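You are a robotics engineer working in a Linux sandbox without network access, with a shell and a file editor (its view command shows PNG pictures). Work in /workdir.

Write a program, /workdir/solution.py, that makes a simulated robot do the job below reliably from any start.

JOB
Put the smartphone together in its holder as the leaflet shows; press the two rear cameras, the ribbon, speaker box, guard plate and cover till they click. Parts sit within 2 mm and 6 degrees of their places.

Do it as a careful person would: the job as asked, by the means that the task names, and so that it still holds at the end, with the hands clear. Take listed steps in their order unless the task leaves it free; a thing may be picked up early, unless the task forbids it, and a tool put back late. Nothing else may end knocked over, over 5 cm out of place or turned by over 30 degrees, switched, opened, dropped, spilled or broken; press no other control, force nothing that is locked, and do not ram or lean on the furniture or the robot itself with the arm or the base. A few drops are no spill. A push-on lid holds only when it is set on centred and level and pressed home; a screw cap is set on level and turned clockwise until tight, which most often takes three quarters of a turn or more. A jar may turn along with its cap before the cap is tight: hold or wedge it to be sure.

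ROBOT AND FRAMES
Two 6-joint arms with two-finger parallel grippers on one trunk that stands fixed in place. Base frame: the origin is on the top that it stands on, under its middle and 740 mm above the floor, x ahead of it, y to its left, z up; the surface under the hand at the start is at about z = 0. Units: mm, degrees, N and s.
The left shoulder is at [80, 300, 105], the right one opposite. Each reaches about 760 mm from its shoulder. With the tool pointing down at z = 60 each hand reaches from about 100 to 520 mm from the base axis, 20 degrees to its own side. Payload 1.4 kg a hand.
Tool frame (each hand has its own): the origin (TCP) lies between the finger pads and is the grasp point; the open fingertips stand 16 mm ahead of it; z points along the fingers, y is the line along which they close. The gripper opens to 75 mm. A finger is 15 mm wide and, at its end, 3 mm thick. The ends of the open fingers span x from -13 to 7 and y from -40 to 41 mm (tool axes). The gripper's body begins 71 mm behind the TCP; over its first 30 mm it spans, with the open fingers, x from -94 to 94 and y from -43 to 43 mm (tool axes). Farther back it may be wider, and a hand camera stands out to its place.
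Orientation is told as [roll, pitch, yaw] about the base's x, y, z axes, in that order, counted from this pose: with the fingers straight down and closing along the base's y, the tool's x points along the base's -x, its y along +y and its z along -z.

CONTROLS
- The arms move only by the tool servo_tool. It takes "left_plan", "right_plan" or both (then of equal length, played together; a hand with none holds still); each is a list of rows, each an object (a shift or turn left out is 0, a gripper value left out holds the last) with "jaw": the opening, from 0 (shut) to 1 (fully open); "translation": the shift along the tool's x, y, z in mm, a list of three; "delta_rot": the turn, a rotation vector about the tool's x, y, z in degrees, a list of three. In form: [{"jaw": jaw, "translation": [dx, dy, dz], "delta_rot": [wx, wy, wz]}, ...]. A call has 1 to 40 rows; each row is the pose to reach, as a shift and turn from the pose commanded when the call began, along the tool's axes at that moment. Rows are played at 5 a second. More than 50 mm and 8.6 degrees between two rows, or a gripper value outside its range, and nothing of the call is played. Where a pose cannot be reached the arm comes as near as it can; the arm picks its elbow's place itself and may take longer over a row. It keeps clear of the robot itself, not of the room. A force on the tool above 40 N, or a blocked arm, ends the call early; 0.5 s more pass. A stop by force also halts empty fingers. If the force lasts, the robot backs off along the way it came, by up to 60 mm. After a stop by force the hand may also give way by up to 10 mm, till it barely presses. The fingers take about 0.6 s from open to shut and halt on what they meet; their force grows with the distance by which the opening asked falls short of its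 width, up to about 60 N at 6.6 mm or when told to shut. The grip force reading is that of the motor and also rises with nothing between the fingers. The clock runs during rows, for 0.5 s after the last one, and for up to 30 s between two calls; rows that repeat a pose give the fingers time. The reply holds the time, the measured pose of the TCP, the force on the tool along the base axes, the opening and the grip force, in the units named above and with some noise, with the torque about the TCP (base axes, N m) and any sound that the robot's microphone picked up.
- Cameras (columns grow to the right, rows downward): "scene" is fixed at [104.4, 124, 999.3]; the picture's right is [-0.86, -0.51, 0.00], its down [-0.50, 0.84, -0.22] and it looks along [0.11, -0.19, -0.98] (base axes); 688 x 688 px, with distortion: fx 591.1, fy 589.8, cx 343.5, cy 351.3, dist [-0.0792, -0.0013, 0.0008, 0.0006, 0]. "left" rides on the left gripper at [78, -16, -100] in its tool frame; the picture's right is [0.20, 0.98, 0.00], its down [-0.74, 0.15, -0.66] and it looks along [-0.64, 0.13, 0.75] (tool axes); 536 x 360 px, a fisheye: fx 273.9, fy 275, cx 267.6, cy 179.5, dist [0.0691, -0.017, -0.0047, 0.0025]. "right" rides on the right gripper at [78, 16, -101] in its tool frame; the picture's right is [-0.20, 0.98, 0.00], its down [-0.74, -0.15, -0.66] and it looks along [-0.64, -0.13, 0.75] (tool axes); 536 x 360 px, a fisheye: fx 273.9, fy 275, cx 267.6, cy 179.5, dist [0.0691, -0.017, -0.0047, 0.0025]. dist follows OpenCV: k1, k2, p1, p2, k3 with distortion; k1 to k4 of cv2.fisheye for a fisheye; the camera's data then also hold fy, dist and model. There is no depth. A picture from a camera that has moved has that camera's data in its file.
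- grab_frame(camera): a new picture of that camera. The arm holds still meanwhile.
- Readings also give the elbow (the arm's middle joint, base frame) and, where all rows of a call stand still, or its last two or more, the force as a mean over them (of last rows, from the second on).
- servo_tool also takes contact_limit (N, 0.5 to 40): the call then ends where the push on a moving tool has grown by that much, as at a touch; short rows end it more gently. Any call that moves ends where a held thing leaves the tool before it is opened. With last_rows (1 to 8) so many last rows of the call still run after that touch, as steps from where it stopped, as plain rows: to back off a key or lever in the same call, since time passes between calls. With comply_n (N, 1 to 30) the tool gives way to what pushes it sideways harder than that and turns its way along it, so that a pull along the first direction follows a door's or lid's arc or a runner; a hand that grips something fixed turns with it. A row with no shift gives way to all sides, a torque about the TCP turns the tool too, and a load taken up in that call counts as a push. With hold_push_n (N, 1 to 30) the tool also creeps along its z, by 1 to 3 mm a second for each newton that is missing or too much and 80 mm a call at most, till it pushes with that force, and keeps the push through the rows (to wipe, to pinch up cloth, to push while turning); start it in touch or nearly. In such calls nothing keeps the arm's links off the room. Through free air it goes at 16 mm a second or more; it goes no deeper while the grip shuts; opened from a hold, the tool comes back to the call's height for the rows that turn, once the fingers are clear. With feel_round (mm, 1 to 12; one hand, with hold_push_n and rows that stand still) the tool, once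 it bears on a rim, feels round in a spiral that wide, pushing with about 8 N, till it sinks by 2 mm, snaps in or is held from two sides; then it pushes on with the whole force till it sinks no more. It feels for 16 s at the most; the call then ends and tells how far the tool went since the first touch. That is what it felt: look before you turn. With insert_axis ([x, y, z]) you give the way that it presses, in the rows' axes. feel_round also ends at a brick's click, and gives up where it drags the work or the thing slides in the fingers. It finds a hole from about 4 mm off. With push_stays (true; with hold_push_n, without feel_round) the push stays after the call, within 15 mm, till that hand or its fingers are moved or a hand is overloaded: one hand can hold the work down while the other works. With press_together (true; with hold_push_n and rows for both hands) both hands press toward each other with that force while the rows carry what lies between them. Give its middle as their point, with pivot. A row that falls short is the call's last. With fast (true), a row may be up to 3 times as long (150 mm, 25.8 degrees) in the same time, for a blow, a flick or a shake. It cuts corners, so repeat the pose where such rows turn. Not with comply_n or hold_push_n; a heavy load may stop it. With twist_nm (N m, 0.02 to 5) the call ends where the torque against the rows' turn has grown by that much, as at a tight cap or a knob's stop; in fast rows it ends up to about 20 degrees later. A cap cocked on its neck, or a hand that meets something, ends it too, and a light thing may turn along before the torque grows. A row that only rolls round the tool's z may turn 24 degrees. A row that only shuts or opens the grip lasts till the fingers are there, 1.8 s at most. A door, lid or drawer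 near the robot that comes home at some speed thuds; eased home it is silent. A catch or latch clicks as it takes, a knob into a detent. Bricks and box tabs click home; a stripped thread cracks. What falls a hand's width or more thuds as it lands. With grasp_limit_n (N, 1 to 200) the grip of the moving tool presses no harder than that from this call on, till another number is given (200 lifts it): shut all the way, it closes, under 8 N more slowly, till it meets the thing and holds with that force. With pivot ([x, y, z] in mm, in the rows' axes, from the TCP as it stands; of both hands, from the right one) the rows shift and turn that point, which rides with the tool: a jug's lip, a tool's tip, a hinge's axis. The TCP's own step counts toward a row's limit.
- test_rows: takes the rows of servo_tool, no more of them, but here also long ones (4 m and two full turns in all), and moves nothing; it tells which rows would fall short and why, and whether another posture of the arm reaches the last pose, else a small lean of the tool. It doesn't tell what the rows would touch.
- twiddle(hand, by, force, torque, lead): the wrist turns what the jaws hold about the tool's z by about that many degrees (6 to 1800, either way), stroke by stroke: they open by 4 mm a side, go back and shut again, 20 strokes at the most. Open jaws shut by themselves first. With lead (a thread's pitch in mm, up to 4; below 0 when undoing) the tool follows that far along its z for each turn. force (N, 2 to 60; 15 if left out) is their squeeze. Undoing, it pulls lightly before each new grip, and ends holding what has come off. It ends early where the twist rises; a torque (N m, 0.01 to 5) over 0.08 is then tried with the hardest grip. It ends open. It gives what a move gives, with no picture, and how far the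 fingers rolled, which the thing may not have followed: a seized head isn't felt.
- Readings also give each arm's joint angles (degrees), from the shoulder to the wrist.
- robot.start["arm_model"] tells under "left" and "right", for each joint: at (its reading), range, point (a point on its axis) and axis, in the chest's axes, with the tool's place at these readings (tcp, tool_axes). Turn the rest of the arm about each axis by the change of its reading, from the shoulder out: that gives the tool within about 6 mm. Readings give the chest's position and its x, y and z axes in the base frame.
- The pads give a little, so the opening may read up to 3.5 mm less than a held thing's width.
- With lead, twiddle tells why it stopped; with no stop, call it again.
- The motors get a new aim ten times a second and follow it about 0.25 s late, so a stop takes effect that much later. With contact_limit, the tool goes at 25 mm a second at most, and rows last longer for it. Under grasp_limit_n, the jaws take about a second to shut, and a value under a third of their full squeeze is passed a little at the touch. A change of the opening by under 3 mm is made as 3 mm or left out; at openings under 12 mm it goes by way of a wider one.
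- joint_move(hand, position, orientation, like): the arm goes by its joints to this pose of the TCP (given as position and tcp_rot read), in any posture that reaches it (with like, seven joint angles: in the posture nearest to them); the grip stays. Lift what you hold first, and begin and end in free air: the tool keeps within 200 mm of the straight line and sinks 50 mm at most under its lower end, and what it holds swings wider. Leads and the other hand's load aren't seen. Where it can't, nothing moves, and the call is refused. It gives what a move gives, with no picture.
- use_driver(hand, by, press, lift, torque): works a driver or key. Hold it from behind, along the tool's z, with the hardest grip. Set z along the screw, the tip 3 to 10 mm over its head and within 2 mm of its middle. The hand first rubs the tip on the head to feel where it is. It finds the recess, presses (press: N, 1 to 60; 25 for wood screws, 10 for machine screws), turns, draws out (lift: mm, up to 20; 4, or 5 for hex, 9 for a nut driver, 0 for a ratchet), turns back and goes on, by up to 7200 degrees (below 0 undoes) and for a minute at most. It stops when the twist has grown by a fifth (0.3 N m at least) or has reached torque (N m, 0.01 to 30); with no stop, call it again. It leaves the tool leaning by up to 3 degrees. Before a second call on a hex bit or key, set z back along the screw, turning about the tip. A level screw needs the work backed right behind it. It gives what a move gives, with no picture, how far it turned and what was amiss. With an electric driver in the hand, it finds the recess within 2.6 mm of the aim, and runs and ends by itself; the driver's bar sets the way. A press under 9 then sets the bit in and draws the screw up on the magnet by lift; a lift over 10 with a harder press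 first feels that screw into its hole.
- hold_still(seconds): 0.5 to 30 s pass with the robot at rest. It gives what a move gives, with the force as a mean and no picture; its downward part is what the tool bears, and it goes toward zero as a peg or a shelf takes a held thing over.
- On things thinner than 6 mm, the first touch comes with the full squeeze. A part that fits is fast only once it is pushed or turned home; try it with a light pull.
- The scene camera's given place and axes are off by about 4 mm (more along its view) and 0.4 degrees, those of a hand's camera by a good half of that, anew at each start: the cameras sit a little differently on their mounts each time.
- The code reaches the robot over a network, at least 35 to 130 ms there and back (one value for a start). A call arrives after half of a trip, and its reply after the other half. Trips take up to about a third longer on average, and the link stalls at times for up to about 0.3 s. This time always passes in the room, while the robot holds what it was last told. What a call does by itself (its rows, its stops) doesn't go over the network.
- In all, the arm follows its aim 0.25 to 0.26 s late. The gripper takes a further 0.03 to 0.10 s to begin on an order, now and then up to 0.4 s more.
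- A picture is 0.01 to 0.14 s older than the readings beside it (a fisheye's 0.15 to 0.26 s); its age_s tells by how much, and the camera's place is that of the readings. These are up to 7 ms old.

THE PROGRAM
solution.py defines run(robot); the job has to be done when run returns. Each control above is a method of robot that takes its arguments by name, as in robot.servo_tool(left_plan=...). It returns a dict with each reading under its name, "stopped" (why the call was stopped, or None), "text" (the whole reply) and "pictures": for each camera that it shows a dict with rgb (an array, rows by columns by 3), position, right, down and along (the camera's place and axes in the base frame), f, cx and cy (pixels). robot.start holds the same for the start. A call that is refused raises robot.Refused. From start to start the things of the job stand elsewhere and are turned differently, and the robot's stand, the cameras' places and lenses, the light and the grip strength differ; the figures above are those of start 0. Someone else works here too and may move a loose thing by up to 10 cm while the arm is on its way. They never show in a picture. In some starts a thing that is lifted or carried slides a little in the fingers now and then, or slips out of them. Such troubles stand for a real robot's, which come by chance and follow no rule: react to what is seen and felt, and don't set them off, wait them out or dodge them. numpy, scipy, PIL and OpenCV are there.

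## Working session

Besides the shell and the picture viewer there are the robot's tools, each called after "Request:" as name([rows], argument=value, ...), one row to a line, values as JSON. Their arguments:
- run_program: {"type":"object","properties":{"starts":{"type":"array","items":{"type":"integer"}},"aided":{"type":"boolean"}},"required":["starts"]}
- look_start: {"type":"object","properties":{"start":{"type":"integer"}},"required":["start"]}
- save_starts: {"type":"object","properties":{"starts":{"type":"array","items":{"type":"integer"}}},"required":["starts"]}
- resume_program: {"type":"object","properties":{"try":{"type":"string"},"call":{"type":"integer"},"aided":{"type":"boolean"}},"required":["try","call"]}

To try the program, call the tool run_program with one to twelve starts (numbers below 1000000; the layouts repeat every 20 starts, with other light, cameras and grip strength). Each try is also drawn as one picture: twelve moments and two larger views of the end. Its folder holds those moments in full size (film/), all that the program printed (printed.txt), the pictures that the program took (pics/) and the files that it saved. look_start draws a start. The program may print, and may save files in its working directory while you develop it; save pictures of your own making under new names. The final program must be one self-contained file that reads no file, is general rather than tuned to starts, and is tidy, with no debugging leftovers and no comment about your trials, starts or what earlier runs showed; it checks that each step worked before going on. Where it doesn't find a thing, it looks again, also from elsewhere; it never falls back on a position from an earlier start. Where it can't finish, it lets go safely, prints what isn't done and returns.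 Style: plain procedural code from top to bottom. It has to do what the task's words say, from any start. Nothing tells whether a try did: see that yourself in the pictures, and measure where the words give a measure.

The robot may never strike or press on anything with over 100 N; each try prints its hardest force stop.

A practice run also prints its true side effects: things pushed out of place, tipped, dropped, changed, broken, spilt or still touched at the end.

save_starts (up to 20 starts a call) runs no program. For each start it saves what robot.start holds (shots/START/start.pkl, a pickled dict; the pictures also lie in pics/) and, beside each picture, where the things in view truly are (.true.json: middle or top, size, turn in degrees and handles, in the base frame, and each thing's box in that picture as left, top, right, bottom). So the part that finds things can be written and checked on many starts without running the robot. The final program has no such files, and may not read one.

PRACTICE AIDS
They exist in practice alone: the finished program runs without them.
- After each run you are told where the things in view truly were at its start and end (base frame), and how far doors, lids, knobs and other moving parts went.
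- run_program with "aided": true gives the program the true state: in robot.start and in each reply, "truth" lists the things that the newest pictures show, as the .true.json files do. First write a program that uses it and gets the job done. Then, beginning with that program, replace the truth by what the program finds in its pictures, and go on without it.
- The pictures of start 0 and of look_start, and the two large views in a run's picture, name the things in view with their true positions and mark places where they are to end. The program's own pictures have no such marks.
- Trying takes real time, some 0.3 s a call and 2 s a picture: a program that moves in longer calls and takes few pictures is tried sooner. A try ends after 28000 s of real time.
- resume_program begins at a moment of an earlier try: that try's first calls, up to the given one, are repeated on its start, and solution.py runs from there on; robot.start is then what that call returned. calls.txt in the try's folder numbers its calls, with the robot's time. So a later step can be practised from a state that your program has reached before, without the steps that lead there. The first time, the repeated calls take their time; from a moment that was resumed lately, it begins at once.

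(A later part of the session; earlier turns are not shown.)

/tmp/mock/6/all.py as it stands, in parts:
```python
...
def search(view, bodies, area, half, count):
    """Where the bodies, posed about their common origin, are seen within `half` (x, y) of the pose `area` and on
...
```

Request:
run_program(starts=[200,208,210,211,214,215,216,219], aided=true)

```text
start 200: the program ran to its end; ended at 496 s after 320 calls; force stops 0; side effects: none; picture: runs/031_start200/film.png
truly, at the start (base frame, mm): ear speaker middle [290.0, 238.0, 13.0], turned -92.0 degrees; selfie camera middle [287.0, 183.0, 13.0], turned -92.0 degrees; coin motor middle [391.0, -366.0, 13.0], turned -90.0 degrees; motherboard middle [375.0, 221.0, 12.0], turned -92.0 degrees; socket board middle [306.0, -273.0, 13.0], turned -90.0 degrees; pouch battery middle [391.0, -282.0, 13.0], turned -90.0 degrees; finger reader middle [285.0, 128.0, 12.0], turned -92.0 degrees; large camera middle [224.0, 225.0, 15.0], turned -92.0 degrees; small camera middle [221.0, 150.0, 14.0], turned -92.0 degrees; link ribbon middle [236.0, -315.0, 10.0], turned -90.0 degrees; speaker box middle [306.0, -353.0, 12.0], turned -90.0 degrees; guard plate middle [369.0, 141.0, 12.0], turned -92.0 degrees; rear cover middle [433.0, -97.0, 4.0], turned 99.0 degrees; large parts rest middle [321.0, -315.0, 6.0], turned -90.0 degrees; green slim plug middle [395.0, 406.0, 4.0], turned -90.0 degrees; small parts rest middle [302.0, 182.0, 6.0], turned -92.0 degrees
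truly, at the end (base frame, mm): ear speaker middle [290.0, 238.0, 13.0], turned -92.0 degrees; selfie camera middle [287.0, 182.0, 13.0], turned -92.0 degrees; coin motor middle [380.0, -366.0, 6.0], turned -94.0 degrees; motherboard middle [375.0, 221.0, 12.0], turned -92.0 degrees; socket board middle [305.0, -273.0, 13.0], turned -90.0 degrees; pouch battery middle [391.0, -282.0, 13.0], turned -90.0 degrees; finger reader middle [286.0, 128.0, 12.0], turned -94.0 degrees; large camera middle [224.0, 225.0, 15.0], turned -92.0 degrees; small camera middle [221.0, 150.0, 14.0], turned -92.0 degrees; link ribbon middle [238.0, -316.0, 10.0], turned -90.0 degrees; speaker box middle [306.0, -353.0, 12.0], turned -90.0 degrees; guard plate middle [369.0, 141.0, 12.0], turned -92.0 degrees; rear cover middle [433.0, -97.0, 4.0], turned 99.0 degrees; small parts rest middle [302.0, 182.0, 6.0], turned -92.0 degrees; smartphone frame middle [293.0, -40.0, 12.0], turned -90.0 degrees; large parts rest middle [321.0, -315.0, 6.0], turned -90.0 degrees
real s 705 cpu 18 calls 320 sim 495.6

start 208: the program ran to its end; ended at 534 s after 336 calls; force stops 0; side effects: none; picture: runs/031_start208/film.png
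truly, at the start (base frame, mm): ear speaker middle [217.0, 66.0, 13.0], turned -89.0 degrees; selfie camera middle [218.0, 11.0, 13.0], turned -89.0 degrees; coin motor middle [333.0, -518.0, 13.0], turned -87.0 degrees; motherboard middle [303.0, 54.0, 12.0], turned -89.0 degrees; socket board middle [242.0, -429.0, 13.0], turned -87.0 degrees; pouch battery middle [328.0, -434.0, 13.0], turned -87.0 degrees; finger reader middle [219.0, -44.0, 12.0], turned -89.0 degrees; large camera middle [152.0, 50.0, 15.0], turned -89.0 degrees; small camera middle [153.0, -25.0, 14.0], turned -89.0 degrees; link ribbon middle [175.0, -475.0, 10.0], turned -87.0 degrees; speaker box middle [247.0, -508.0, 12.0], turned -87.0 degrees; guard plate middle [301.0, -26.0, 12.0], turned -89.0 degrees; rear cover middle [415.0, -255.0, 4.0], turned -88.0 degrees; yellow round plug middle [397.0, 294.0, 5.0], turned -90.0 degrees; yellow wide plug middle [394.0, 334.0, 4.0], turned -90.0 degrees; green wide plug middle [394.0, 246.0, 4.0], turned -90.0 degrees
truly, at the end (base frame, mm): ear speaker middle [217.0, 66.0, 13.0], turned -89.0 degrees; selfie camera middle [218.0, 11.0, 13.0], turned -89.0 degrees; coin motor middle [333.0, -518.0, 13.0], turned -86.0 degrees; motherboard middle [303.0, 54.0, 12.0], turned -89.0 degrees; socket board middle [242.0, -429.0, 13.0], turned -87.0 degrees; pouch battery middle [327.0, -434.0, 13.0], turned -87.0 degrees; finger reader middle [218.0, -44.0, 12.0], turned -87.0 degrees; large camera middle [152.0, 50.0, 15.0], turned -89.0 degrees; small camera middle [153.0, -25.0, 14.0], turned -89.0 degrees; link ribbon middle [185.0, -472.0, 5.0], turned -87.0 degrees; speaker box middle [246.0, -508.0, 12.0], turned -87.0 degrees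; guard plate middle [301.0, -26.0, 12.0], turned -89.0 degrees; rear cover middle [415.0, -255.0, 4.0], turned -88.0 degrees; small parts rest middle [233.0, 11.0, 6.0], turned -89.0 degrees; black dock lead middle [290.0, 401.0, 2.0]; smartphone frame middle [293.0, -240.0, 12.0], turned -90.0 degrees
real s 776 cpu 17 calls 336 sim 534.4

start 210: the program ran to its end; ended at 468 s after 293 calls; force stops 0; side effects: none; picture: runs/031_start210/film.png
truly, at the start (base frame, mm): ear speaker middle [207.0, 43.0, 13.0], turned -67.0 degrees; coin motor middle [286.0, -565.0, 13.0], turned -121.0 degrees; motherboard middle [292.0, 64.0, 12.0], turned -67.0 degrees; socket board middle [261.0, -441.0, 13.0], turned -121.0 degrees; pouch battery middle [329.0, -493.0, 13.0], turned -121.0 degrees; finger reader middle [250.0, -59.0, 12.0], turned -67.0 degrees; large camera middle [153.0, 4.0, 15.0], turned -67.0 degrees; small camera middle [182.0, -66.0, 14.0], turned -67.0 degrees; link ribbon middle [179.0, -442.0, 10.0], turned -121.0 degrees; speaker box middle [220.0, -510.0, 12.0], turned -121.0 degrees; guard plate middle [320.0, -11.0, 12.0], turned -67.0 degrees; rear cover middle [427.0, -212.0, 6.0], turned 156.0 degrees; yellow round plug middle [397.0, 294.0, 5.0], turned -90.0 degrees; yellow wide plug middle [394.0, 334.0, 4.0], turned -90.0 degrees; green wide plug middle [394.0, 246.0, 4.0], turned -90.0 degrees; green slim plug middle [395.0, 206.0, 4.0], turned -90.0 degrees
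truly, at the end (base frame, mm): ear speaker middle [207.0, 42.0, 13.0], turned -67.0 degrees; selfie camera middle [217.0, -15.0, 6.0], turned -64.0 degrees; motherboard middle [292.0, 64.0, 12.0], turned -67.0 degrees; socket board middle [261.0, -441.0, 13.0], turned -121.0 degrees; pouch battery middle [329.0, -493.0, 13.0], turned -121.0 degrees; finger reader middle [250.0, -59.0, 12.0], turned -68.0 degrees; large camera middle [153.0, 3.0, 15.0], turned -67.0 degrees; small camera middle [182.0, -66.0, 14.0], turned -67.0 degrees; link ribbon middle [175.0, -437.0, 9.0], turned -121.0 degrees; speaker box middle [220.0, -510.0, 12.0], turned -121.0 degrees; guard plate middle [320.0, -11.0, 12.0], turned -67.0 degrees; rear cover middle [427.0, -212.0, 6.0], turned 156.0 degrees; small parts rest middle [243.0, -2.0, 6.0], turned -67.0 degrees; black dock lead middle [290.0, 401.0, 2.0]; smartphone frame middle [293.0, -240.0, 12.0], turned -90.0 degrees; yellow dock lead middle [290.0, 314.0, 2.0]
real s 703 cpu 18 calls 293 sim 467.6

start 211: the program ran to its end; ended at 511 s after 318 calls; force stops 0; side effects: none; picture: runs/031_start211/film.png
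truly, at the start (base frame, mm): ear speaker middle [291.0, 276.0, 13.0], turned -88.0 degrees; selfie camera middle [293.0, 221.0, 13.0], turned -88.0 degrees; coin motor middle [398.0, -371.0, 13.0], turned -107.0 degrees; motherboard middle [378.0, 266.0, 12.0], turned -88.0 degrees; socket board middle [345.0, -256.0, 13.0], turned -107.0 degrees; pouch battery middle [423.0, -291.0, 13.0], turned -107.0 degrees; finger reader middle [295.0, 166.0, 12.0], turned -88.0 degrees; large camera middle [227.0, 258.0, 15.0], turned -88.0 degrees; small camera middle [230.0, 183.0, 14.0], turned -88.0 degrees; link ribbon middle [266.0, -275.0, 10.0], turned -107.0 degrees; speaker box middle [321.0, -332.0, 12.0], turned -107.0 degrees; guard plate middle [378.0, 186.0, 12.0], turned -88.0 degrees; rear cover middle [436.0, -27.0, 4.0], turned -97.0 degrees; large parts rest middle [347.0, -301.0, 6.0], turned -107.0 degrees; green slim plug middle [395.0, 406.0, 4.0], turned -90.0 degrees; small parts rest middle [308.0, 221.0, 6.0], turned -88.0 degrees
truly, at the end (base frame, mm): ear speaker middle [291.0, 276.0, 13.0], turned -88.0 degrees; selfie camera middle [293.0, 221.0, 13.0], turned -87.0 degrees; coin motor middle [399.0, -371.0, 13.0], turned -112.0 degrees; motherboard middle [378.0, 266.0, 12.0], turned -88.0 degrees; socket board middle [346.0, -256.0, 13.0], turned -107.0 degrees; pouch battery middle [424.0, -291.0, 13.0], turned -107.0 degrees; finger reader middle [296.0, 166.0, 12.0], turned -89.0 degrees; large camera middle [227.0, 258.0, 15.0], turned -88.0 degrees; small camera middle [230.0, 183.0, 14.0], turned -88.0 degrees; link ribbon middle [267.0, -273.0, 12.0], turned -107.0 degrees; speaker box middle [322.0, -332.0, 12.0], turned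 -107.0 degrees; guard plate middle [378.0, 186.0, 12.0], turned -88.0 degrees; rear cover middle [436.0, -27.0, 4.0], turned -97.0 degrees; small parts rest middle [308.0, 221.0, 6.0], turned -88.0 degrees; smartphone frame middle [293.0, -40.0, 12.0], turned -90.0 degrees; green dock lead middle [290.0, 425.0, 2.0]
real s 746 cpu 18 calls 318 sim 510.7

start 214: the program ran to its end; ended at 450 s after 267 calls; force stops 0; side effects: none; picture: runs/031_start214/film.png
truly, at the start (base frame, mm): ear speaker middle [221.0, 235.0, 13.0], turned -84.0 degrees; selfie camera middle [227.0, 180.0, 13.0], turned -84.0 degrees; coin motor middle [421.0, -392.0, 13.0], turned -98.0 degrees; motherboard middle [308.0, 231.0, 12.0], turned -84.0 degrees; socket board middle [350.0, -287.0, 13.0], turned -98.0 degrees; pouch battery middle [433.0, -309.0, 13.0], turned -98.0 degrees; finger reader middle [232.0, 126.0, 12.0], turned -84.0 degrees; large camera middle [158.0, 214.0, 15.0], turned -84.0 degrees; small camera middle [165.0, 139.0, 14.0], turned -84.0 degrees; link ribbon middle [275.0, -319.0, 10.0], turned -98.0 degrees; speaker box middle [339.0, -367.0, 12.0], turned -98.0 degrees; guard plate middle [313.0, 151.0, 12.0], turned -84.0 degrees; rear cover middle [459.0, -27.0, 4.0], turned -79.0 degrees; green slim plug middle [395.0, 356.0, 4.0], turned -90.0 degrees; large parts rest middle [359.0, -331.0, 6.0], turned -98.0 degrees; green wide plug middle [394.0, 396.0, 4.0], turned -90.0 degrees
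truly, at the end (base frame, mm): ear speaker middle [221.0, 235.0, 13.0], turned -84.0 degrees; selfie camera middle [226.0, 180.0, 13.0], turned -82.0 degrees; coin motor middle [422.0, -391.0, 16.0], turned -96.0 degrees; motherboard middle [308.0, 231.0, 12.0], turned -84.0 degrees; socket board middle [350.0, -287.0, 13.0], turned -98.0 degrees; pouch battery middle [434.0, -309.0, 13.0], turned -98.0 degrees; finger reader middle [232.0, 126.0, 12.0], turned -85.0 degrees; large camera middle [158.0, 214.0, 15.0], turned -84.0 degrees; small camera middle [165.0, 139.0, 14.0], turned -84.0 degrees; link ribbon middle [266.0, -318.0, 5.0], turned -98.0 degrees; speaker box middle [340.0, -367.0, 12.0], turned -98.0 degrees; guard plate middle [313.0, 151.0, 12.0], turned -84.0 degrees; rear cover middle [459.0, -27.0, 4.0], turned -79.0 degrees; small parts rest middle [242.0, 182.0, 6.0], turned -84.0 degrees; smartphone frame middle [293.0, -90.0, 12.0], turned -90.0 degrees; large parts rest middle [359.0, -331.0, 6.0], turned -98.0 degrees
real s 655 cpu 16 calls 267 sim 449.5

start 215: the program ran to its end; ended at 437 s after 291 calls; force stops 0; side effects: none; picture: runs/031_start215/film.png
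truly, at the start (base frame, mm): ear speaker middle [352.0, 273.0, 13.0], turned -83.0 degrees; selfie camera middle [358.0, 218.0, 13.0], turned -83.0 degrees; coin motor middle [383.0, -378.0, 13.0], turned -112.0 degrees; motherboard middle [439.0, 270.0, 12.0], turned -83.0 degrees; socket board middle [339.0, -259.0, 13.0], turned -112.0 degrees; pouch battery middle [414.0, -301.0, 13.0], turned -112.0 degrees; finger reader middle [364.0, 164.0, 12.0], turned -83.0 degrees; large camera middle [289.0, 251.0, 15.0], turned -83.0 degrees; small camera middle [298.0, 176.0, 14.0], turned -83.0 degrees; link ribbon middle [258.0, -272.0, 10.0], turned -112.0 degrees; speaker box middle [309.0, -334.0, 12.0], turned -112.0 degrees; guard plate middle [445.0, 190.0, 12.0], turned -83.0 degrees; rear cover middle [419.0, 52.0, 6.0], turned 177.0 degrees; large parts rest middle [337.0, -304.0, 6.0], turned -112.0 degrees; small parts rest middle [373.0, 220.0, 6.0], turned -83.0 degrees; green slim plug middle [395.0, 406.0, 4.0], turned -90.0 degrees
truly, at the end (base frame, mm): ear speaker middle [352.0, 273.0, 13.0], turned -83.0 degrees; selfie camera middle [359.0, 219.0, 13.0], turned -83.0 degrees; coin motor middle [381.0, -377.0, 16.0], turned -113.0 degrees; motherboard middle [439.0, 270.0, 12.0], turned -83.0 degrees; socket board middle [338.0, -259.0, 13.0], turned -112.0 degrees; pouch battery middle [414.0, -301.0, 13.0], turned -112.0 degrees; finger reader middle [365.0, 164.0, 12.0], turned -84.0 degrees; large camera middle [289.0, 251.0, 15.0], turned -83.0 degrees; small camera middle [298.0, 176.0, 14.0], turned -83.0 degrees; link ribbon middle [257.0, -273.0, 12.0], turned -112.0 degrees; speaker box middle [309.0, -334.0, 12.0], turned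 -112.0 degrees; guard plate middle [445.0, 190.0, 12.0], turned -83.0 degrees; rear cover middle [419.0, 52.0, 6.0], turned 177.0 degrees; small parts rest middle [373.0, 220.0, 6.0], turned -83.0 degrees; smartphone frame middle [293.0, -40.0, 12.0], turned -90.0 degrees; green slim plug middle [395.0, 406.0, 4.0], turned -90.0 degrees
real s 612 cpu 17 calls 291 sim 436.5

start 216: the program ran to its end; ended at 339 s after 219 calls; force stops 0; side effects: none; picture: runs/031_start216/film.png
truly, at the start (base frame, mm): ear speaker middle [305.0, 272.0, 13.0], turned -66.0 degrees; selfie camera middle [328.0, 222.0, 13.0], turned -66.0 degrees; coin motor middle [430.0, -317.0, 13.0], turned -86.0 degrees; motherboard middle [389.0, 296.0, 12.0], turned -66.0 degrees; socket board middle [338.0, -230.0, 13.0], turned -86.0 degrees; pouch battery middle [424.0, -233.0, 13.0], turned -86.0 degrees; finger reader middle [350.0, 172.0, 12.0], turned -66.0 degrees; large camera middle [252.0, 231.0, 15.0], turned -66.0 degrees; small camera middle [283.0, 163.0, 14.0], turned -66.0 degrees; link ribbon middle [272.0, -277.0, 10.0], turned -86.0 degrees; speaker box middle [344.0, -309.0, 12.0], turned -86.0 degrees; guard plate middle [419.0, 221.0, 12.0], turned -66.0 degrees; rear cover middle [446.0, -69.0, 4.0], turned -78.0 degrees; large parts rest middle [357.0, -270.0, 6.0], turned -86.0 degrees; small parts rest middle [341.0, 228.0, 6.0], turned -66.0 degrees; green slim plug middle [395.0, 406.0, 4.0], turned -90.0 degrees
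truly, at the end (base frame, mm): ear speaker middle [305.0, 272.0, 13.0], turned -66.0 degrees; selfie camera middle [328.0, 221.0, 13.0], turned -66.0 degrees; coin motor middle [423.0, -318.0, 9.0], turned -86.0 degrees; motherboard middle [389.0, 296.0, 12.0], turned -66.0 degrees; socket board middle [338.0, -230.0, 13.0], turned -86.0 degrees; pouch battery middle [424.0, -233.0, 13.0], turned -86.0 degrees; finger reader middle [350.0, 172.0, 12.0], turned -65.0 degrees; large camera middle [252.0, 231.0, 15.0], turned -66.0 degrees; small camera middle [283.0, 163.0, 14.0], turned -66.0 degrees; link ribbon middle [282.0, -276.0, 5.0], turned -87.0 degrees; speaker box middle [344.0, -310.0, 12.0], turned -86.0 degrees; guard plate middle [419.0, 221.0, 12.0], turned -66.0 degrees; rear cover middle [446.0, -69.0, 4.0], turned -78.0 degrees; small parts rest middle [341.0, 228.0, 6.0], turned -66.0 degrees; smartphone frame middle [293.0, -40.0, 12.0], turned -90.0 degrees; green slim plug middle [395.0, 406.0, 4.0], turned -90.0 degrees
real s 452 cpu 14 calls 219 sim 338.7

start 219: the program ran to its end; ended at 496 s after 320 calls; force stops 0; side effects: none; picture: runs/031_start219/film.png
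truly, at the start (base frame, mm): ear speaker middle [164.0, 60.0, 13.0], turned -59.0 degrees; coin motor middle [405.0, -504.0, 13.0], turned -80.0 degrees; motherboard middle [244.0, 94.0, 12.0], turned -59.0 degrees; socket board middle [305.0, -426.0, 13.0], turned -80.0 degrees; pouch battery middle [391.0, -421.0, 13.0], turned -80.0 degrees; finger reader middle [221.0, -34.0, 12.0], turned -59.0 degrees; large camera middle [116.0, 13.0, 15.0], turned -59.0 degrees; small camera middle [155.0, -51.0, 14.0], turned -59.0 degrees; link ribbon middle [244.0, -479.0, 10.0], turned -80.0 degrees; speaker box middle [319.0, -505.0, 12.0], turned -80.0 degrees; guard plate middle [283.0, 24.0, 12.0], turned -59.0 degrees; rear cover middle [448.0, -240.0, 4.0], turned -92.0 degrees; yellow round plug middle [397.0, 294.0, 5.0], turned -90.0 degrees; yellow wide plug middle [394.0, 334.0, 4.0], turned -90.0 degrees; green wide plug middle [394.0, 246.0, 4.0], turned -90.0 degrees; green slim plug middle [395.0, 206.0, 4.0], turned -90.0 degrees
truly, at the end (base frame, mm): ear speaker middle [164.0, 60.0, 13.0], turned -59.0 degrees; selfie camera middle [192.0, 13.0, 13.0], turned -60.0 degrees; coin motor middle [405.0, -504.0, 13.0], turned -80.0 degrees; motherboard middle [244.0, 94.0, 12.0], turned -59.0 degrees; socket board middle [305.0, -426.0, 13.0], turned -80.0 degrees; pouch battery middle [391.0, -421.0, 13.0], turned -80.0 degrees; finger reader middle [221.0, -34.0, 12.0], turned -60.0 degrees; large camera middle [116.0, 13.0, 15.0], turned -59.0 degrees; small camera middle [155.0, -51.0, 14.0], turned -59.0 degrees; link ribbon middle [246.0, -477.0, 10.0], turned -80.0 degrees; speaker box middle [319.0, -505.0, 12.0], turned -80.0 degrees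; guard plate middle [283.0, 24.0, 12.0], turned -59.0 degrees; rear cover middle [448.0, -240.0, 4.0], turned -92.0 degrees; small parts rest middle [205.0, 21.0, 6.0], turned -59.0 degrees; black dock lead middle [290.0, 401.0, 2.0]; smartphone frame middle [293.0, -240.0, 12.0], turned -90.0 degrees
real s 709 cpu 18 calls 320 sim 495.7
```

```bash
cd /workdir && cat > dev/gs.py <<'EOF'
import sys,re,glob
R={}
for d in sorted(glob.glob('/workdir/runs/%s*'%sys.argv[1])):
    for l in open(d+'/trace.txt'):
        m=re.search(r'GRIP (.*) miss (\S+) (\S+) (\S+) gap (\S+) F (\S+) tilt (\d+) \[.*?\] ?(.*)',l)
        if m: R.setdefault(m[1],[]).append('%s:%s°(%s,%s,%.0fN)%s'%(d[-2:],m[7],m[3],m[4],float(m[6]),'L'+m[8].split()[1] if m[8].strip() else ''))
        if 'trouble' in l: print(d[-3:],l.strip()[:90])
for k in sorted(R): print(k,' '.join(R[k]))
EOF
python dev/gs.py 031
```

```text
208 [166] trouble Mishap('stopped in row 5 (right hand): the held thing left the tool; the com
214 [168] trouble Mishap('stopped in row 5 (right hand): the held thing left the tool; the com
coin 0 -0.7 00:7°(0.1,-0.0,18N) 08:5°(0.4,-0.3,11N) 08:27°(0.6,-0.0,36N) 10:6°(0.2,-0.7,29N) 11:14°(0.5,0.3,32N) 11:25°(0.9,-0.4,32N) 14:2°(0.3,-0.3,30N) 15:5°(0.4,0.1,33N) 15:90°(0.9,-0.3,0N) 16:0°(0.2,0.2,29N) 16:2°(0.6,-0.2,32N) 19:5°(0.3,-0.3,35N) 19:2°(0.6,0.3,11N)
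coin 0 -2 00:180°(-0.3,0.3,0N) 08:25°(-0.7,-0.2,36N) 08:21°(-0.4,-0.3,36N) 10:88°(-0.2,0.3,5N) 11:8°(-0.9,-0.1,11N) 11:15°(-0.7,-0.5,30N) 14:4°(-0.6,-0.5,9N) 15:8°(-0.7,0.5,10N) 16:11°(-0.4,0.3,8N) 16:6°(-0.7,-0.2,8N) 19:6°(-0.6,0.8,33N) 19:22°(-0.3,-0.2,35N)
coin 0 0.8 08:18°(0.4,0.1,34N) 08:8°(-0.3,0.3,31N) 11:12°(0.5,-0.2,10N) 11:11°(-0.5,0.3,32N) 16:90°(0.5,0.6,0N) 19:20°(0.4,0.3,32N) 19:16°(-0.1,0.5,32N)
finger 0 -0.7 00:5°(0.4,-0.3,16N) 00:18°(0.4,0.2,18N) 08:2°(0.3,-0.9,15N) 08:13°(0.5,-0.3,11N) 10:7°(0.3,0.0,21N) 10:8°(0.2,-0.3,17N) 11:15°(0.4,-0.8,13N) 11:17°(0.7,-1.2,16N) 14:11°(0.3,-0.0,13N) 14:16°(0.5,-0.3,16N) 15:5°(0.1,-0.1,19N) 15:11°(0.3,0.2,16N) 16:3°(-0.0,0.4,13N) 16:15°(0.4,0.5,16N) 19:22°(0.6,0.0,15N) 19:5°(0.5,0.3,11N)
finger 0 -2 00:7°(-0.3,0.1,15N) 08:13°(-0.5,-0.4,21N) 10:6°(-0.3,-0.0,16N) 11:14°(-0.7,-0.5,16N) 14:15°(-0.5,-0.5,14N) 15:11°(-0.4,-0.4,13N) 16:9°(-0.3,0.3,17N) 19:9°(-1.0,-0.2,19N)
finger 0 0.6 00:12°(-0.8,-0.2,11N) 08:5°(-0.9,-0.4,17N) 10:6°(-0.3,-0.2,14N) 11:11°(-1.0,0.0,17N) 14:10°(-0.2,0.3,16N) 15:3°(0.0,0.3,10N) 16:4°(-0.3,0.1,15N) 19:0°(-0.7,-0.1,18N)
link 0 -1.3 00:21°(-2.1,-0.3,41N) 00:7°(0.2,-0.3,33N) 08:0°(0.0,-0.3,34N) 10:12°(-0.5,-0.8,36N) 10:105°(0.3,-0.1,2N)
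link 0 -2.7 00:21°(0.7,-0.3,36N) 00:7°(-0.7,-0.5,33N) 08:8°(0.5,0.4,22N) 08:2°(0.3,0.3,11N) 10:14°(0.9,0.3,31N) 10:10°(-0.4,-0.7,9N) 11:15°(0.9,-0.1,10N) 11:19°(-0.4,-0.3,32N) 14:90°(1.3,-0.2,0N) 19:90°(0.9,-0.4,0N)
link 0 -4 00:8°(0.9,0.2,29N) 00:22°(-0.6,-0.2,37N) 00:47°(0.5,-0.9,0N) 08:0°(-0.9,-1.1,0N) 08:1°(-0.5,-0.6,31N) 08:6°(0.2,0.2,12N) 10:11°(-0.9,-0.2,10N) 10:20°(-0.5,-0.2,32N) 10:14°(1.0,-0.8,33N) 11:0°(-0.0,0.2,26N) 11:17°(-0.6,0.1,28N) 11:157°(0.7,-0.0,8N) 14:0°(3.3,-0.4,27N) 14:24°(-1.2,-0.5,32N) 15:0°(0.2,-0.4,32N) 15:165°(-0.8,-0.0,10N) 19:18°(-0.6,0.0,25N) 19:19°(-0.7,-0.4,10N)
link 42 -2 00:1°(0.1,0.6,27N)L1 00:4°(0.1,0.3,27N)L4 08:1°(0.5,0.2,25N)L1 08:1°(-0.2,0.2,24N)L1 10:4°(0.2,0.3,25N)L4 10:2°(0.1,0.4,26N)L2 11:2°(0.3,-0.1,26N)L2 11:1°(0.0,-0.9,24N)L1 14:2°(-0.0,-0.0,23N)L2 14:2°(0.8,-0.1,23N)L2 15:0°(0.2,-0.7,25N)L0 15:3°(0.5,-0.6,25N)L3 16:1°(0.1,0.0,22N)L1 19:3°(0.6,-0.1,26N)L3 19:0°(0.4,-0.4,26N)L0
link 42 -4 00:1°(0.1,0.2,25N)L1 00:1°(0.2,-0.2,25N)L1 08:5°(-0.3,-0.1,27N)L5 08:11°(-0.7,-0.2,27N) 10:3°(-0.7,0.2,26N)L3 10:12°(-1.4,-0.3,26N) 11:4°(0.4,0.0,24N)L3 11:4°(-0.6,0.3,23N)L4 14:2°(-0.7,0.1,23N)L1 14:3°(0.0,0.3,23N)L3 15:12°(-1.1,-0.2,25N) 15:3°(-0.1,0.4,25N)L3 16:90°(0.4,0.5,0N) 19:3°(0.5,0.5,26N)L3 19:0°(0.3,-0.3,26N)L0
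selfie 0 -0.7 00:1°(0.4,-0.1,18N) 00:6°(0.6,0.3,10N) 08:0°(0.3,-0.0,19N) 08:0°(0.1,0.1,16N) 10:5°(0.5,-0.0,16N) 11:0°(0.2,0.2,12N) 11:1°(0.8,0.2,14N) 14:3°(0.1,-0.0,14N) 14:5°(0.3,0.4,14N) 15:4°(0.1,-0.7,43N) 15:4°(0.8,0.4,16N) 16:3°(0.2,-0.4,16N) 16:5°(0.5,0.3,14N) 19:3°(0.4,-0.7,19N) 19:6°(0.2,0.3,44N)
selfie 0 -2 00:7°(-0.6,-1.0,12N) 08:0°(-0.8,0.1,13N) 10:180°(-0.8,0.3,3N) 11:2°(-0.2,0.3,13N) 14:7°(-0.1,-0.0,15N) 15:9°(-0.6,0.1,22N) 16:4°(-0.3,-0.4,12N) 19:5°(-0.8,-0.3,16N)
selfie 0 0.8 00:1°(-0.5,0.3,15N) 08:3°(-0.0,0.2,17N) 11:4°(-0.3,0.0,12N) 14:7°(-0.4,0.2,13N) 15:2°(-0.7,-0.3,16N) 16:7°(-0.6,-0.3,15N) 19:6°(-0.4,-0.3,20N)
```

```bash
cd /workdir && grep -h "GRIP link 42 -2" runs/031_*/trace.txt | sed 's/.*miss//; s/\.0\([],]\)/\1/g'; python - <<'EOF'
import sys; sys.path.insert(0,'/workdir/dev')
from rv import *
import re
# gap versus command when nothing is held
out=[]
for d in sorted(glob.glob('/workdir/runs/03[01]*')):
    L=[l for l in pickle.load(open(d+'/log.pkl','rb')) if l['kind']=='call']; e={}
    for p,l in zip(L,L[1:]):
        for side in ('left','right'):
            rows=l['kw'].get(side+'_plan')
            if rows and 'jaw' in rows[-1]:
                c=rows[-1]['jaw']*75; g=l['rep'][side+'_finger_gap']; g0=p['rep'][side+'_finger_gap']
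                if 5<c<35 and abs(g0-c)>2 and l['rep'][side+'_finger_force']<1: e.setdefault((side[0],'close' if g0>c else 'open'),[]).append(g-c)
    print(d[-3:],' '.join('%s%s %.1f..%.1f(%.1f)'%(k[0],k[1],*np.percentile(v,[0,100,50])) for k,v in sorted(e.items()) if k[1]=='close'))
EOF
```

```text
 0.7 0.1 0.6 gap 10.1 F 26.6 tilt 1 [9, 12] lifted 1 [17, 20]
 -0.1 0.1 0.3 gap 10.1 F 27.4 tilt 4 [8, 12] lifted 4 [17, 20]
 0.7 0.5 0.2 gap 10.1 F 24.6 tilt 1 [8, 12] lifted 1 [17, 21]
 1.8 -0.2 0.2 gap 10.1 F 23.7 tilt 1 [9, 12] lifted 1 [16, 20]
 0.1 0.2 0.3 gap 10.1 F 24.7 tilt 4 [8, 12] lifted 4 [17, 21]
 2.0 0.1 0.4 gap 10.1 F 25.6 tilt 2 [9, 12] lifted 2 [17, 20]
 -0.9 0.3 -0.1 gap 10.0 F 25.8 tilt 2 [9, 12] lifted 2 [17, 20]
 -2.0 0.0 -0.9 gap 10.0 F 24.2 tilt 1 [9, 12] lifted 1 [17, 21]
 0.4 -0.0 -0.0 gap 10.0 F 23.0 tilt 2 [9, 12] lifted 2 [17, 20]
 -0.1 0.8 -0.1 gap 10.0 F 23.4 tilt 2 [9, 12] lifted 2 [17, 20]
 0.6 0.2 -0.7 gap 9.9 F 25.0 tilt 0 [9, 12] lifted 0 [18, 20]
 1.2 0.5 -0.6 gap 9.9 F 25.1 tilt 3 [9, 12] lifted 3 [17, 21]
 0.7 0.1 0.0 gap 10.0 F 21.7 tilt 1 [9, 12] lifted 1 [17, 20]
 0.5 0.6 -0.1 gap 10.1 F 26.5 tilt 3 [9, 12] lifted 3 [17, 21]
 0.8 0.4 -0.4 gap 10.1 F 25.8 tilt 0 [9, 12] lifted 0 [17, 20]
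102 lclose -0.4..12.2(0.8) rclose -0.9..5.0(1.1)
103 lclose -0.4..-0.4(-0.4) rclose -0.2..1.1(0.4)
105 rclose -0.6..2.6(0.5)
106 lclose -0.2..-0.2(-0.2) rclose -0.2..2.6(0.6)
107 lclose -0.3..3.3(0.6) rclose 0.2..1.2(1.1)
108 rclose -0.3..0.9(-0.0)
110 rclose -0.2..1.5(0.2)
112 lclose -0.5..6.9(0.9) rclose 0.4..0.8(0.6)
113 rclose 0.0..0.9(0.0)
114 lclose -0.2..1.0(-0.2) rclose 0.0..1.3(0.3)
118 lclose 0.0..0.7(0.1) rclose 0.3..3.1(0.7)
119 rclose -0.8..1.0(0.2)
200 lclose -0.2..0.7(0.3) rclose -0.4..2.6(0.6)
208 rclose -0.4..2.5(0.7)
210 rclose 0.0..0.7(0.3)
211 lclose 0.5..0.9(0.7) rclose -0.2..-0.1(-0.2)
214 lclose 0.2..0.8(0.5) rclose -0.2..0.7(0.3)
215 lclose -0.1..0.8(0.4) rclose -0.5..0.3(0.0)
216 lclose 0.3..0.7(0.5) rclose 0.1..1.4(0.5)
219 rclose -0.2..0.8(0.0)
```

```bash
cd /workdir && cat mk.sh && wc -l src/* && cat src/10_geometry.py src/20_models.py
```

```text
#!/bin/sh
cd /workdir
if [ -n "$1" ]; then (cat src/[0-9]*.py dev/harness.py dev/spies.py; for f in "$@"; do [ $f = - ] || cat dev/$f.py; done) > solution.py; else cat src/[0-9]*.py | grep -v 'TRACE(' > solution.py; fi
python -m py_compile solution.py
  133 src/10_geometry.py
  109 src/20_models.py
  236 src/30_vision.py
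  166 src/40_arms.py
  125 src/50_moves.py
  156 src/60_seeing.py
  129 src/65_finding.py
   71 src/70_placing.py
  136 src/80_planning.py
  194 src/90_job.py
 1455 total
import cv2
import numpy as np
from scipy.ndimage import gaussian_filter1d
from scipy.optimize import linprog
from scipy.spatial import ConvexHull
from scipy.spatial.transform import Rotation


    """The thing named is not where it was thought to be."""


class Mishap(Exception):
    """A step did not work."""


# ---------------------------------------------------------------- poses


def pose(shift=(0, 0, 0), turn=(0, 0, 0)):
    """4 x 4 pose from a shift (mm) and a rotation vector (degrees)."""
    T = np.eye(4)
    T[:3, :3] = cv2.Rodrigues(np.radians(np.array(turn, float)))[0]
    T[:3, 3] = shift
    return T


def flat(x, y, z=0.0, yaw=0.0):
    return pose((x, y, z), (0, 0, yaw))


def inv(T):
    return np.linalg.inv(T)


def apply(T, points):
    return np.asarray(points, float) @ T[:3, :3].T + T[:3, 3]


def turn_of(T):
    return np.degrees(cv2.Rodrigues(T[:3, :3].copy())[0].ravel())


def gap_to(A, B):
    """Shift and turn, along the outer axes, that take pose B to pose A."""
    return np.r_[A[:3, 3] - B[:3, 3], turn_of(A @ inv(B))]


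def yaw_of(T):
    return np.degrees(np.arctan2(T[1, 0], T[0, 0]))


def tilt_of(T):
    return np.degrees(np.arccos(np.clip(T[2, 2], -1, 1)))


def wrap(angle, period=360):
    return (angle + period / 2) % period - period / 2


# ---------------------------------------------------------------- solid models


def solid(corners, colour, side=None, rims=()):
    """A convex solid: its planes, bounding ball, colours and the outlines worth tracking.

    A colour with a fourth number, 1, is that of a metal, which may look much brighter or darker."""
    corners, top = np.array(corners, float), np.r_[colour, 0.0][:4]
    middle = (corners.min(0) + corners.max(0)) / 2
    return {'planes': np.unique(ConvexHull(corners).equations.round(6), axis=0), 'middle': middle,
            'radius': np.linalg.norm(corners - middle, axis=1).max(), 'rims': rims, 'top': top,
            'side': top * (0.6, 0.6, 0.6, 1) if side is None else np.r_[side, 0.0][:4]}


def prism(outline, z0, z1, colour, side=None):
    foot, top = (np.c_[outline, np.full(len(outline), z)] for z in (z0, z1))
    return [solid(np.r_[foot, top], colour, side, (top, foot) if z1 - z0 > 0.7 else (top,))]


def box(x0, x1, y0, y1, z0, z1, colour, side=None):
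    return prism([(x0, y0), (x1, y0), (x1, y1), (x0, y1)], z0, z1, colour, side)


def block(width, depth, z0, z1, colour, side=None, x=0, y=0):
    return box(x - width / 2, x + width / 2, y - depth / 2, y + depth / 2, z0, z1, colour, side)


def disc(x, y, radius, z0, z1, colour, side=None):
    a = np.arange(20) * np.pi / 10
    return prism(np.c_[x + radius * np.cos(a), y + radius * np.sin(a)], z0, z1, colour, side)


def rounded(width, depth, radius):
    a = np.radians([90 * k + b for k in range(4) for b in (0, 22.5, 45, 67.5, 90)])
    signs = np.repeat([(1, 1), (-1, 1), (-1, -1), (1, -1)], 5, axis=0)
    return signs * (width / 2 - radius, depth / 2 - radius) + radius * np.c_[np.cos(a), np.sin(a)]


def clipped(width, depth, cut, corner):
    """A rectangle with one corner (0 to 3, counter-clockwise from -x, -y) cut off."""
    points = np.roll([(-1, -1), (1, -1), (1, 1), (-1, 1)], -corner, axis=0) * (width / 2, depth / 2)
    ends = [points[0] + cut * np.sign(points[k] - points[0]) for k in (3, 1)]
    return np.r_[ends, points[1:]]


def ring(outer, inner, z0, z1, colour, side=None):
    n = len(outer)
    return [s for k in range(n) for s in prism([outer[k], outer[(k + 1) % n], inner[(k + 1) % n], inner[k]], z0, z1, colour, side)]


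def pocket(x, y, width, depth, wall, z0, z1, colour, side=None):
    signs = np.array([(-1, -1), (1, -1), (1, 1), (-1, 1)])
    inner = signs * (width / 2, depth / 2) + (x, y)
    return ring(inner + signs * wall, inner, z0, z1, colour, side)


def model(solids, spacing):
    """Solids together with points, about `spacing` apart, along their outlines."""
    points, tangents, edge = [], [], []
    for k, s in enumerate(solids):
        for level, rim in enumerate(s['rims']):
            for j, (a, b) in enumerate(zip(rim, np.roll(rim, -1, axis=0))):
                length = np.linalg.norm(b - a)
                if length < 1.7 and len(rim) < 10:
                    continue
                n = max(1, int((length - 1) / spacing))
                for t in (np.arange(n) + 1) / (n + 1):
                    points.append(a + (b - a) * t)
                    tangents.append((b - a) / length)
                    edge.append((k, level, j, t))
    return {'solids': solids, 'points': np.array(points), 'tangents': np.array(tangents), 'edge': np.array(edge)}


# ---------------------------------------------------------------- the things of the job
# All in mm. The holder and the rests have their origin on the table, parts under their middle; x runs from the
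# phone's top to its bottom end.

WOOD, RED, BLUE, GREY, BLACK = (175, 135, 85), (175, 75, 50), (55, 78, 108), (155, 152, 150), (38, 37, 36)
STEEL, GOLD, COPPER, SLATE, TEAL = (165, 163, 160, 1), (170, 135, 62), (175, 122, 86), (92, 94, 96), (42, 108, 116)
GREEN, NAVY, LENS, PALE, CREAM = (42, 98, 62), (45, 95, 125), (28, 40, 76), (165, 167, 163), (185, 172, 148)
TAPE, WHITE, RUBBER, BRONZE = (75, 73, 70), (205, 203, 192), (48, 46, 44), (135, 118, 100, 1)
DARK, SHADE = (54, 53, 52), (27, 26, 26)
FLOOR = 11
# The pockets of the frame: x, y, width and depth.
POCKETS = {'large camera': (-62.3, 23.2, 14, 14), 'small camera': (-47.5, 23.2, 11, 11), 'coin motor': (58, 24.2, 11, 11),
           'selfie camera': (-64.8, 8.6, 9, 9), 'ear speaker': (-64.8, -6.7, 9, 15)}

SHAPES = {
    'holder': model(
        block(220, 150, 0, 1.2, RED) + block(183.9, 89.8, 1, 7.9, BLUE, BLUE)
        + [s for x in (-1, 1) for y in (-1, 1) for s in disc(85 * x, 38 * y, 3, 8, 9.4, STEEL)]
        + [s for x in (-1, 1) for y in (-1, 1) for s in block(24, 7, 7, 10.4, BLUE, BLUE, x=50 * x, y=36.9 * y)]
        + [s for x in (-1, 1) for s in block(7, 44, 7, 10.4, BLUE, BLUE, x=76 * x)], 5),
    'frame': model(
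        prism(rounded(143, 65, 9), 9, FLOOR, GREY)
        + ring(rounded(144.3, 66, 8.1), rounded(140, 61.8, 6.1), 9, 14.7, DARK, SHADE)
        + [s for y in (-1, 1) for s in block(55, 10, FLOOR, FLOOR + 0.1, TAPE, x=9.5, y=14 * y)]
        + box(-27.1, -25.5, -32, 32, FLOOR, 13.4, DARK, SHADE) + box(44.3, 45.8, -32, 32, FLOOR, 13.5, DARK, SHADE)
        + box(-26, 45, 28.6, 32, FLOOR, 13.6, GREY) + box(-26, 45, -32, -28.5, FLOOR, 13.4, GREY)
        + box(45, 71, 16.5, 18, FLOOR, 13.4, DARK, SHADE)
        + prism([(-71, -15), (-71, -27), (-66, -32), (-59.4, -32), (-59.4, -15)], FLOOR, 12.8, DARK, SHADE)
        + [s for y in (-19.8, -26.9) for s in disc(-65.1, y, 1.7, 12, 14.0, GOLD)]
        + [s for place in POCKETS.values() for s in pocket(*place, 0.65, FLOOR, 12.1, DARK, SHADE)], 2.5),
    'coin motor': model(disc(0, 0, 5, 0, 2.6, BRONZE, BRONZE) + disc(0, 0, 3.7, 2.2, 2.7, (190, 60, 52)), 1),
    'selfie camera': model(block(8, 8, 0, 2.4, BLACK) + block(8, 8, 2.4, 2.7, GOLD + (1,)), 1),
    'ear speaker': model(block(8, 14, 0, 2.5, BLACK) + block(5.7, 11, 2.2, 2.7, (115, 115, 118, 1)), 1),
    'socket board': model(
        prism(clipped(23.7, 47, 3.2, 1), 0, 0.6, GREEN)
        + box(-11.6, -4, 4.3, 12.5, 0, 2.3, BLACK) + box(4.4, 11.3, 3.2, 11.3, 0, 2.5, STEEL)
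        + block(4.2, 9.7, 0, 1.9, BLACK, x=-7.1, y=-12.6) + block(1.1, 9.4, 1.5, 2, GOLD, x=-7.1, y=-12.6), 2),
    'motherboard': model(
        block(31.7, 45.9, 0, 0.5, NAVY, y=-7.8) + box(2.8, 15.9, 15, 31, 0, 0.5, NAVY)
        + box(-15.2, 15, -10.7, 4, 0, 2.4, STEEL) + box(4.8, 13.5, 17.2, 28, 0, 2.1, STEEL)
        + box(-13.8, 2, -27.8, -12.7, 0, 2.1, COPPER)
        + block(4.6, 10.4, 0, 2.2, BLACK, x=9.4, y=-20.2) + block(1.2, 9.4, 1.8, 2.3, GOLD, x=9.4, y=-20.2), 2),
    'small camera': model(
        block(10, 10, 0, 5, DARK, SHADE) + disc(0, 0, 3.6, 4, 6.4, DARK, SHADE) + disc(0, 0, 2.3, 6.1, 6.6, LENS), 1),
    'large camera': model(
        block(13, 13, 0, 0.6, BLACK) + block(12.3, 12.3, 0.6, 5.8, (175, 173, 170, 1), (130, 130, 128, 1))
        + disc(0, 0, 5.3, 5, 7, BLACK) + disc(0, 0, 4, 6.7, 7.2, LENS), 1),
    'pouch battery': model(
        block(68.4, 55.4, 0, 3.75, (160, 165, 168, 1)) + box(-34.3, -26.5, -27.9, 27.9, 0, 3.8, (200, 170, 35))
        + box(-33.5, -28.5, 12.1, 21.1, 3.6, 4.2, BLACK), 3),
    'link ribbon': model(
        block(80, 10.1, 1, 1.4, (205, 133, 60))
        + [s for x in (-1, 1) for s in block(5.7, 11.1, -0.5, 1.4, WHITE, BLACK, x=42.5 * x)], 2),
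    'guard plate': model(
        prism(clipped(31.7, 45.4, 4.2, 0), 0, 1.1, SLATE)
        + box(-11.1, 11.9, -18.1, -5.1, 1, 1.4, COPPER) + pocket(4, 8, 14.3, 14.3, 0.7, 0, 2.3, BLACK), 2),
    'speaker box': model(
        prism(clipped(23.7, 42.9, 4.5, 2), 0, 1.75, (48, 47, 45)) + box(-6.4, 7.5, 2, 17, 1.6, 2.2, STEEL)
        + [s for x in (-1, 1) for s in disc(7 * x, -17, 1.5, 1.6, 2.2, GOLD)], 2),
    'finger reader': model(disc(0, 0, 6.1, 0, 2.2, STEEL) + disc(0, 0, 5.7, 1.9, 2.4, WHITE), 1),
    'rear cover': model(
        prism(rounded(146.8, 68.9, 9.3), 0, 6.8, TEAL, (28, 62, 62))
        + prism(rounded(32.1, 17.4, 3.4) + (-55.5, 23.3), 6, 8.4, BLACK)
        + disc(-62.3, 23.3, 5.6, 8.2, 8.8, STEEL) + disc(-62.3, 23.3, 4.4, 8.3, 8.9, LENS)
        + disc(-47.5, 23.3, 4.2, 8.2, 8.8, STEEL) + disc(-47.5, 23.3, 3.1, 8.3, 8.9, LENS), 3),
}
# Each part's rest, its place there, and the size and offset of the pedestal under it.
ON_REST = {
    'coin motor': ('large rest', (52, 70, 11.8), (5.1, 5.1, 0)),
    'socket board': ('large rest', (-41.9, -15.2, 11.8), (14.3, 29.4, 0.2)),
    'pouch battery': ('large rest', (-32, 70, 11.8), (47.5, 36.9, 0)),
    'link ribbon': ('large rest', (0, -85, 10.5), (65.1, 6.4, 0)),
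    'speaker box': ('large rest', (38, -14.9, 11.8), (14.2, 27.6, 0)),
    'selfie camera': ('small rest', (0, -15, 11.8), (4.1, 4.1, 0)),
    'ear speaker': ('small rest', (-55, -15, 11.8), (4.1, 8.4, 0)),
    'motherboard': ('small rest', (-42.2, 71, 11.8), (19.3, 31.5, -5.7)),
    'small camera': ('small rest', (35, -80, 11.8), (6, 6, 0)),
    'large camera': ('small rest', (-40, -80, 11.8), (8.2, 8.2, 0)),
    'guard plate': ('small rest', (38, 68, 11.8), (19.5, 30.9, 1.1)),
    'finger reader': ('small rest', (55, -15, 11.8), (7.1, 7.1, 0)),
}


def rest(name, colour):
    pedestals = [block(width, depth, 4, 11, colour, x=x, y=y + offset)[0]
                 for where, (x, y, _), (width, depth, offset) in ON_REST.values() if where == name]
    return model(block(169.1, 229.1, 0, 4, colour) + pedestals, 3)


RESTS = {'small rest': rest('small rest', PALE), 'large rest': rest('large rest', CREAM)}
SHAPES.update(RESTS)

# A finger's cross-sections: z, then x of its far and near side, how far its far side stands back, and its thickness.
FINGER_CUTS = ((15.0, -3.8, 6.5, 0, 2.7), (10.1, -9.5, 6.5, 0, 3.7), (-12.0, -29.4, 6.5, 0.9, 7.5),
               (-50, -60.7, 6.6, 2.8, 23.2), (-72, -60.7, 6.6, 2.8, 34))
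TIP = FINGER_CUTS[0][0]


def finger(side):
    cuts = [np.array([(far, side * back, z), (near, 0, z), (near, side * thick, z), (far, side * (back + 1.5), z)])
            for z, far, near, back, thick in FINGER_CUTS]
    return model([solid(np.r_[a, b], RUBBER, RUBBER, (np.r_[a[:2], b[1::-1]], np.r_[a[2:], b[:1:-1]]) if a[0, 2] > -40 else ())
                  for a, b in zip(cuts, cuts[1:])], 1.5)


FINGERS = {side: finger(side) for side in (-1, 1)}
PALM = model(box(-30, 18, -62, 62, -130, -64, RUBBER, RUBBER), 50)
```

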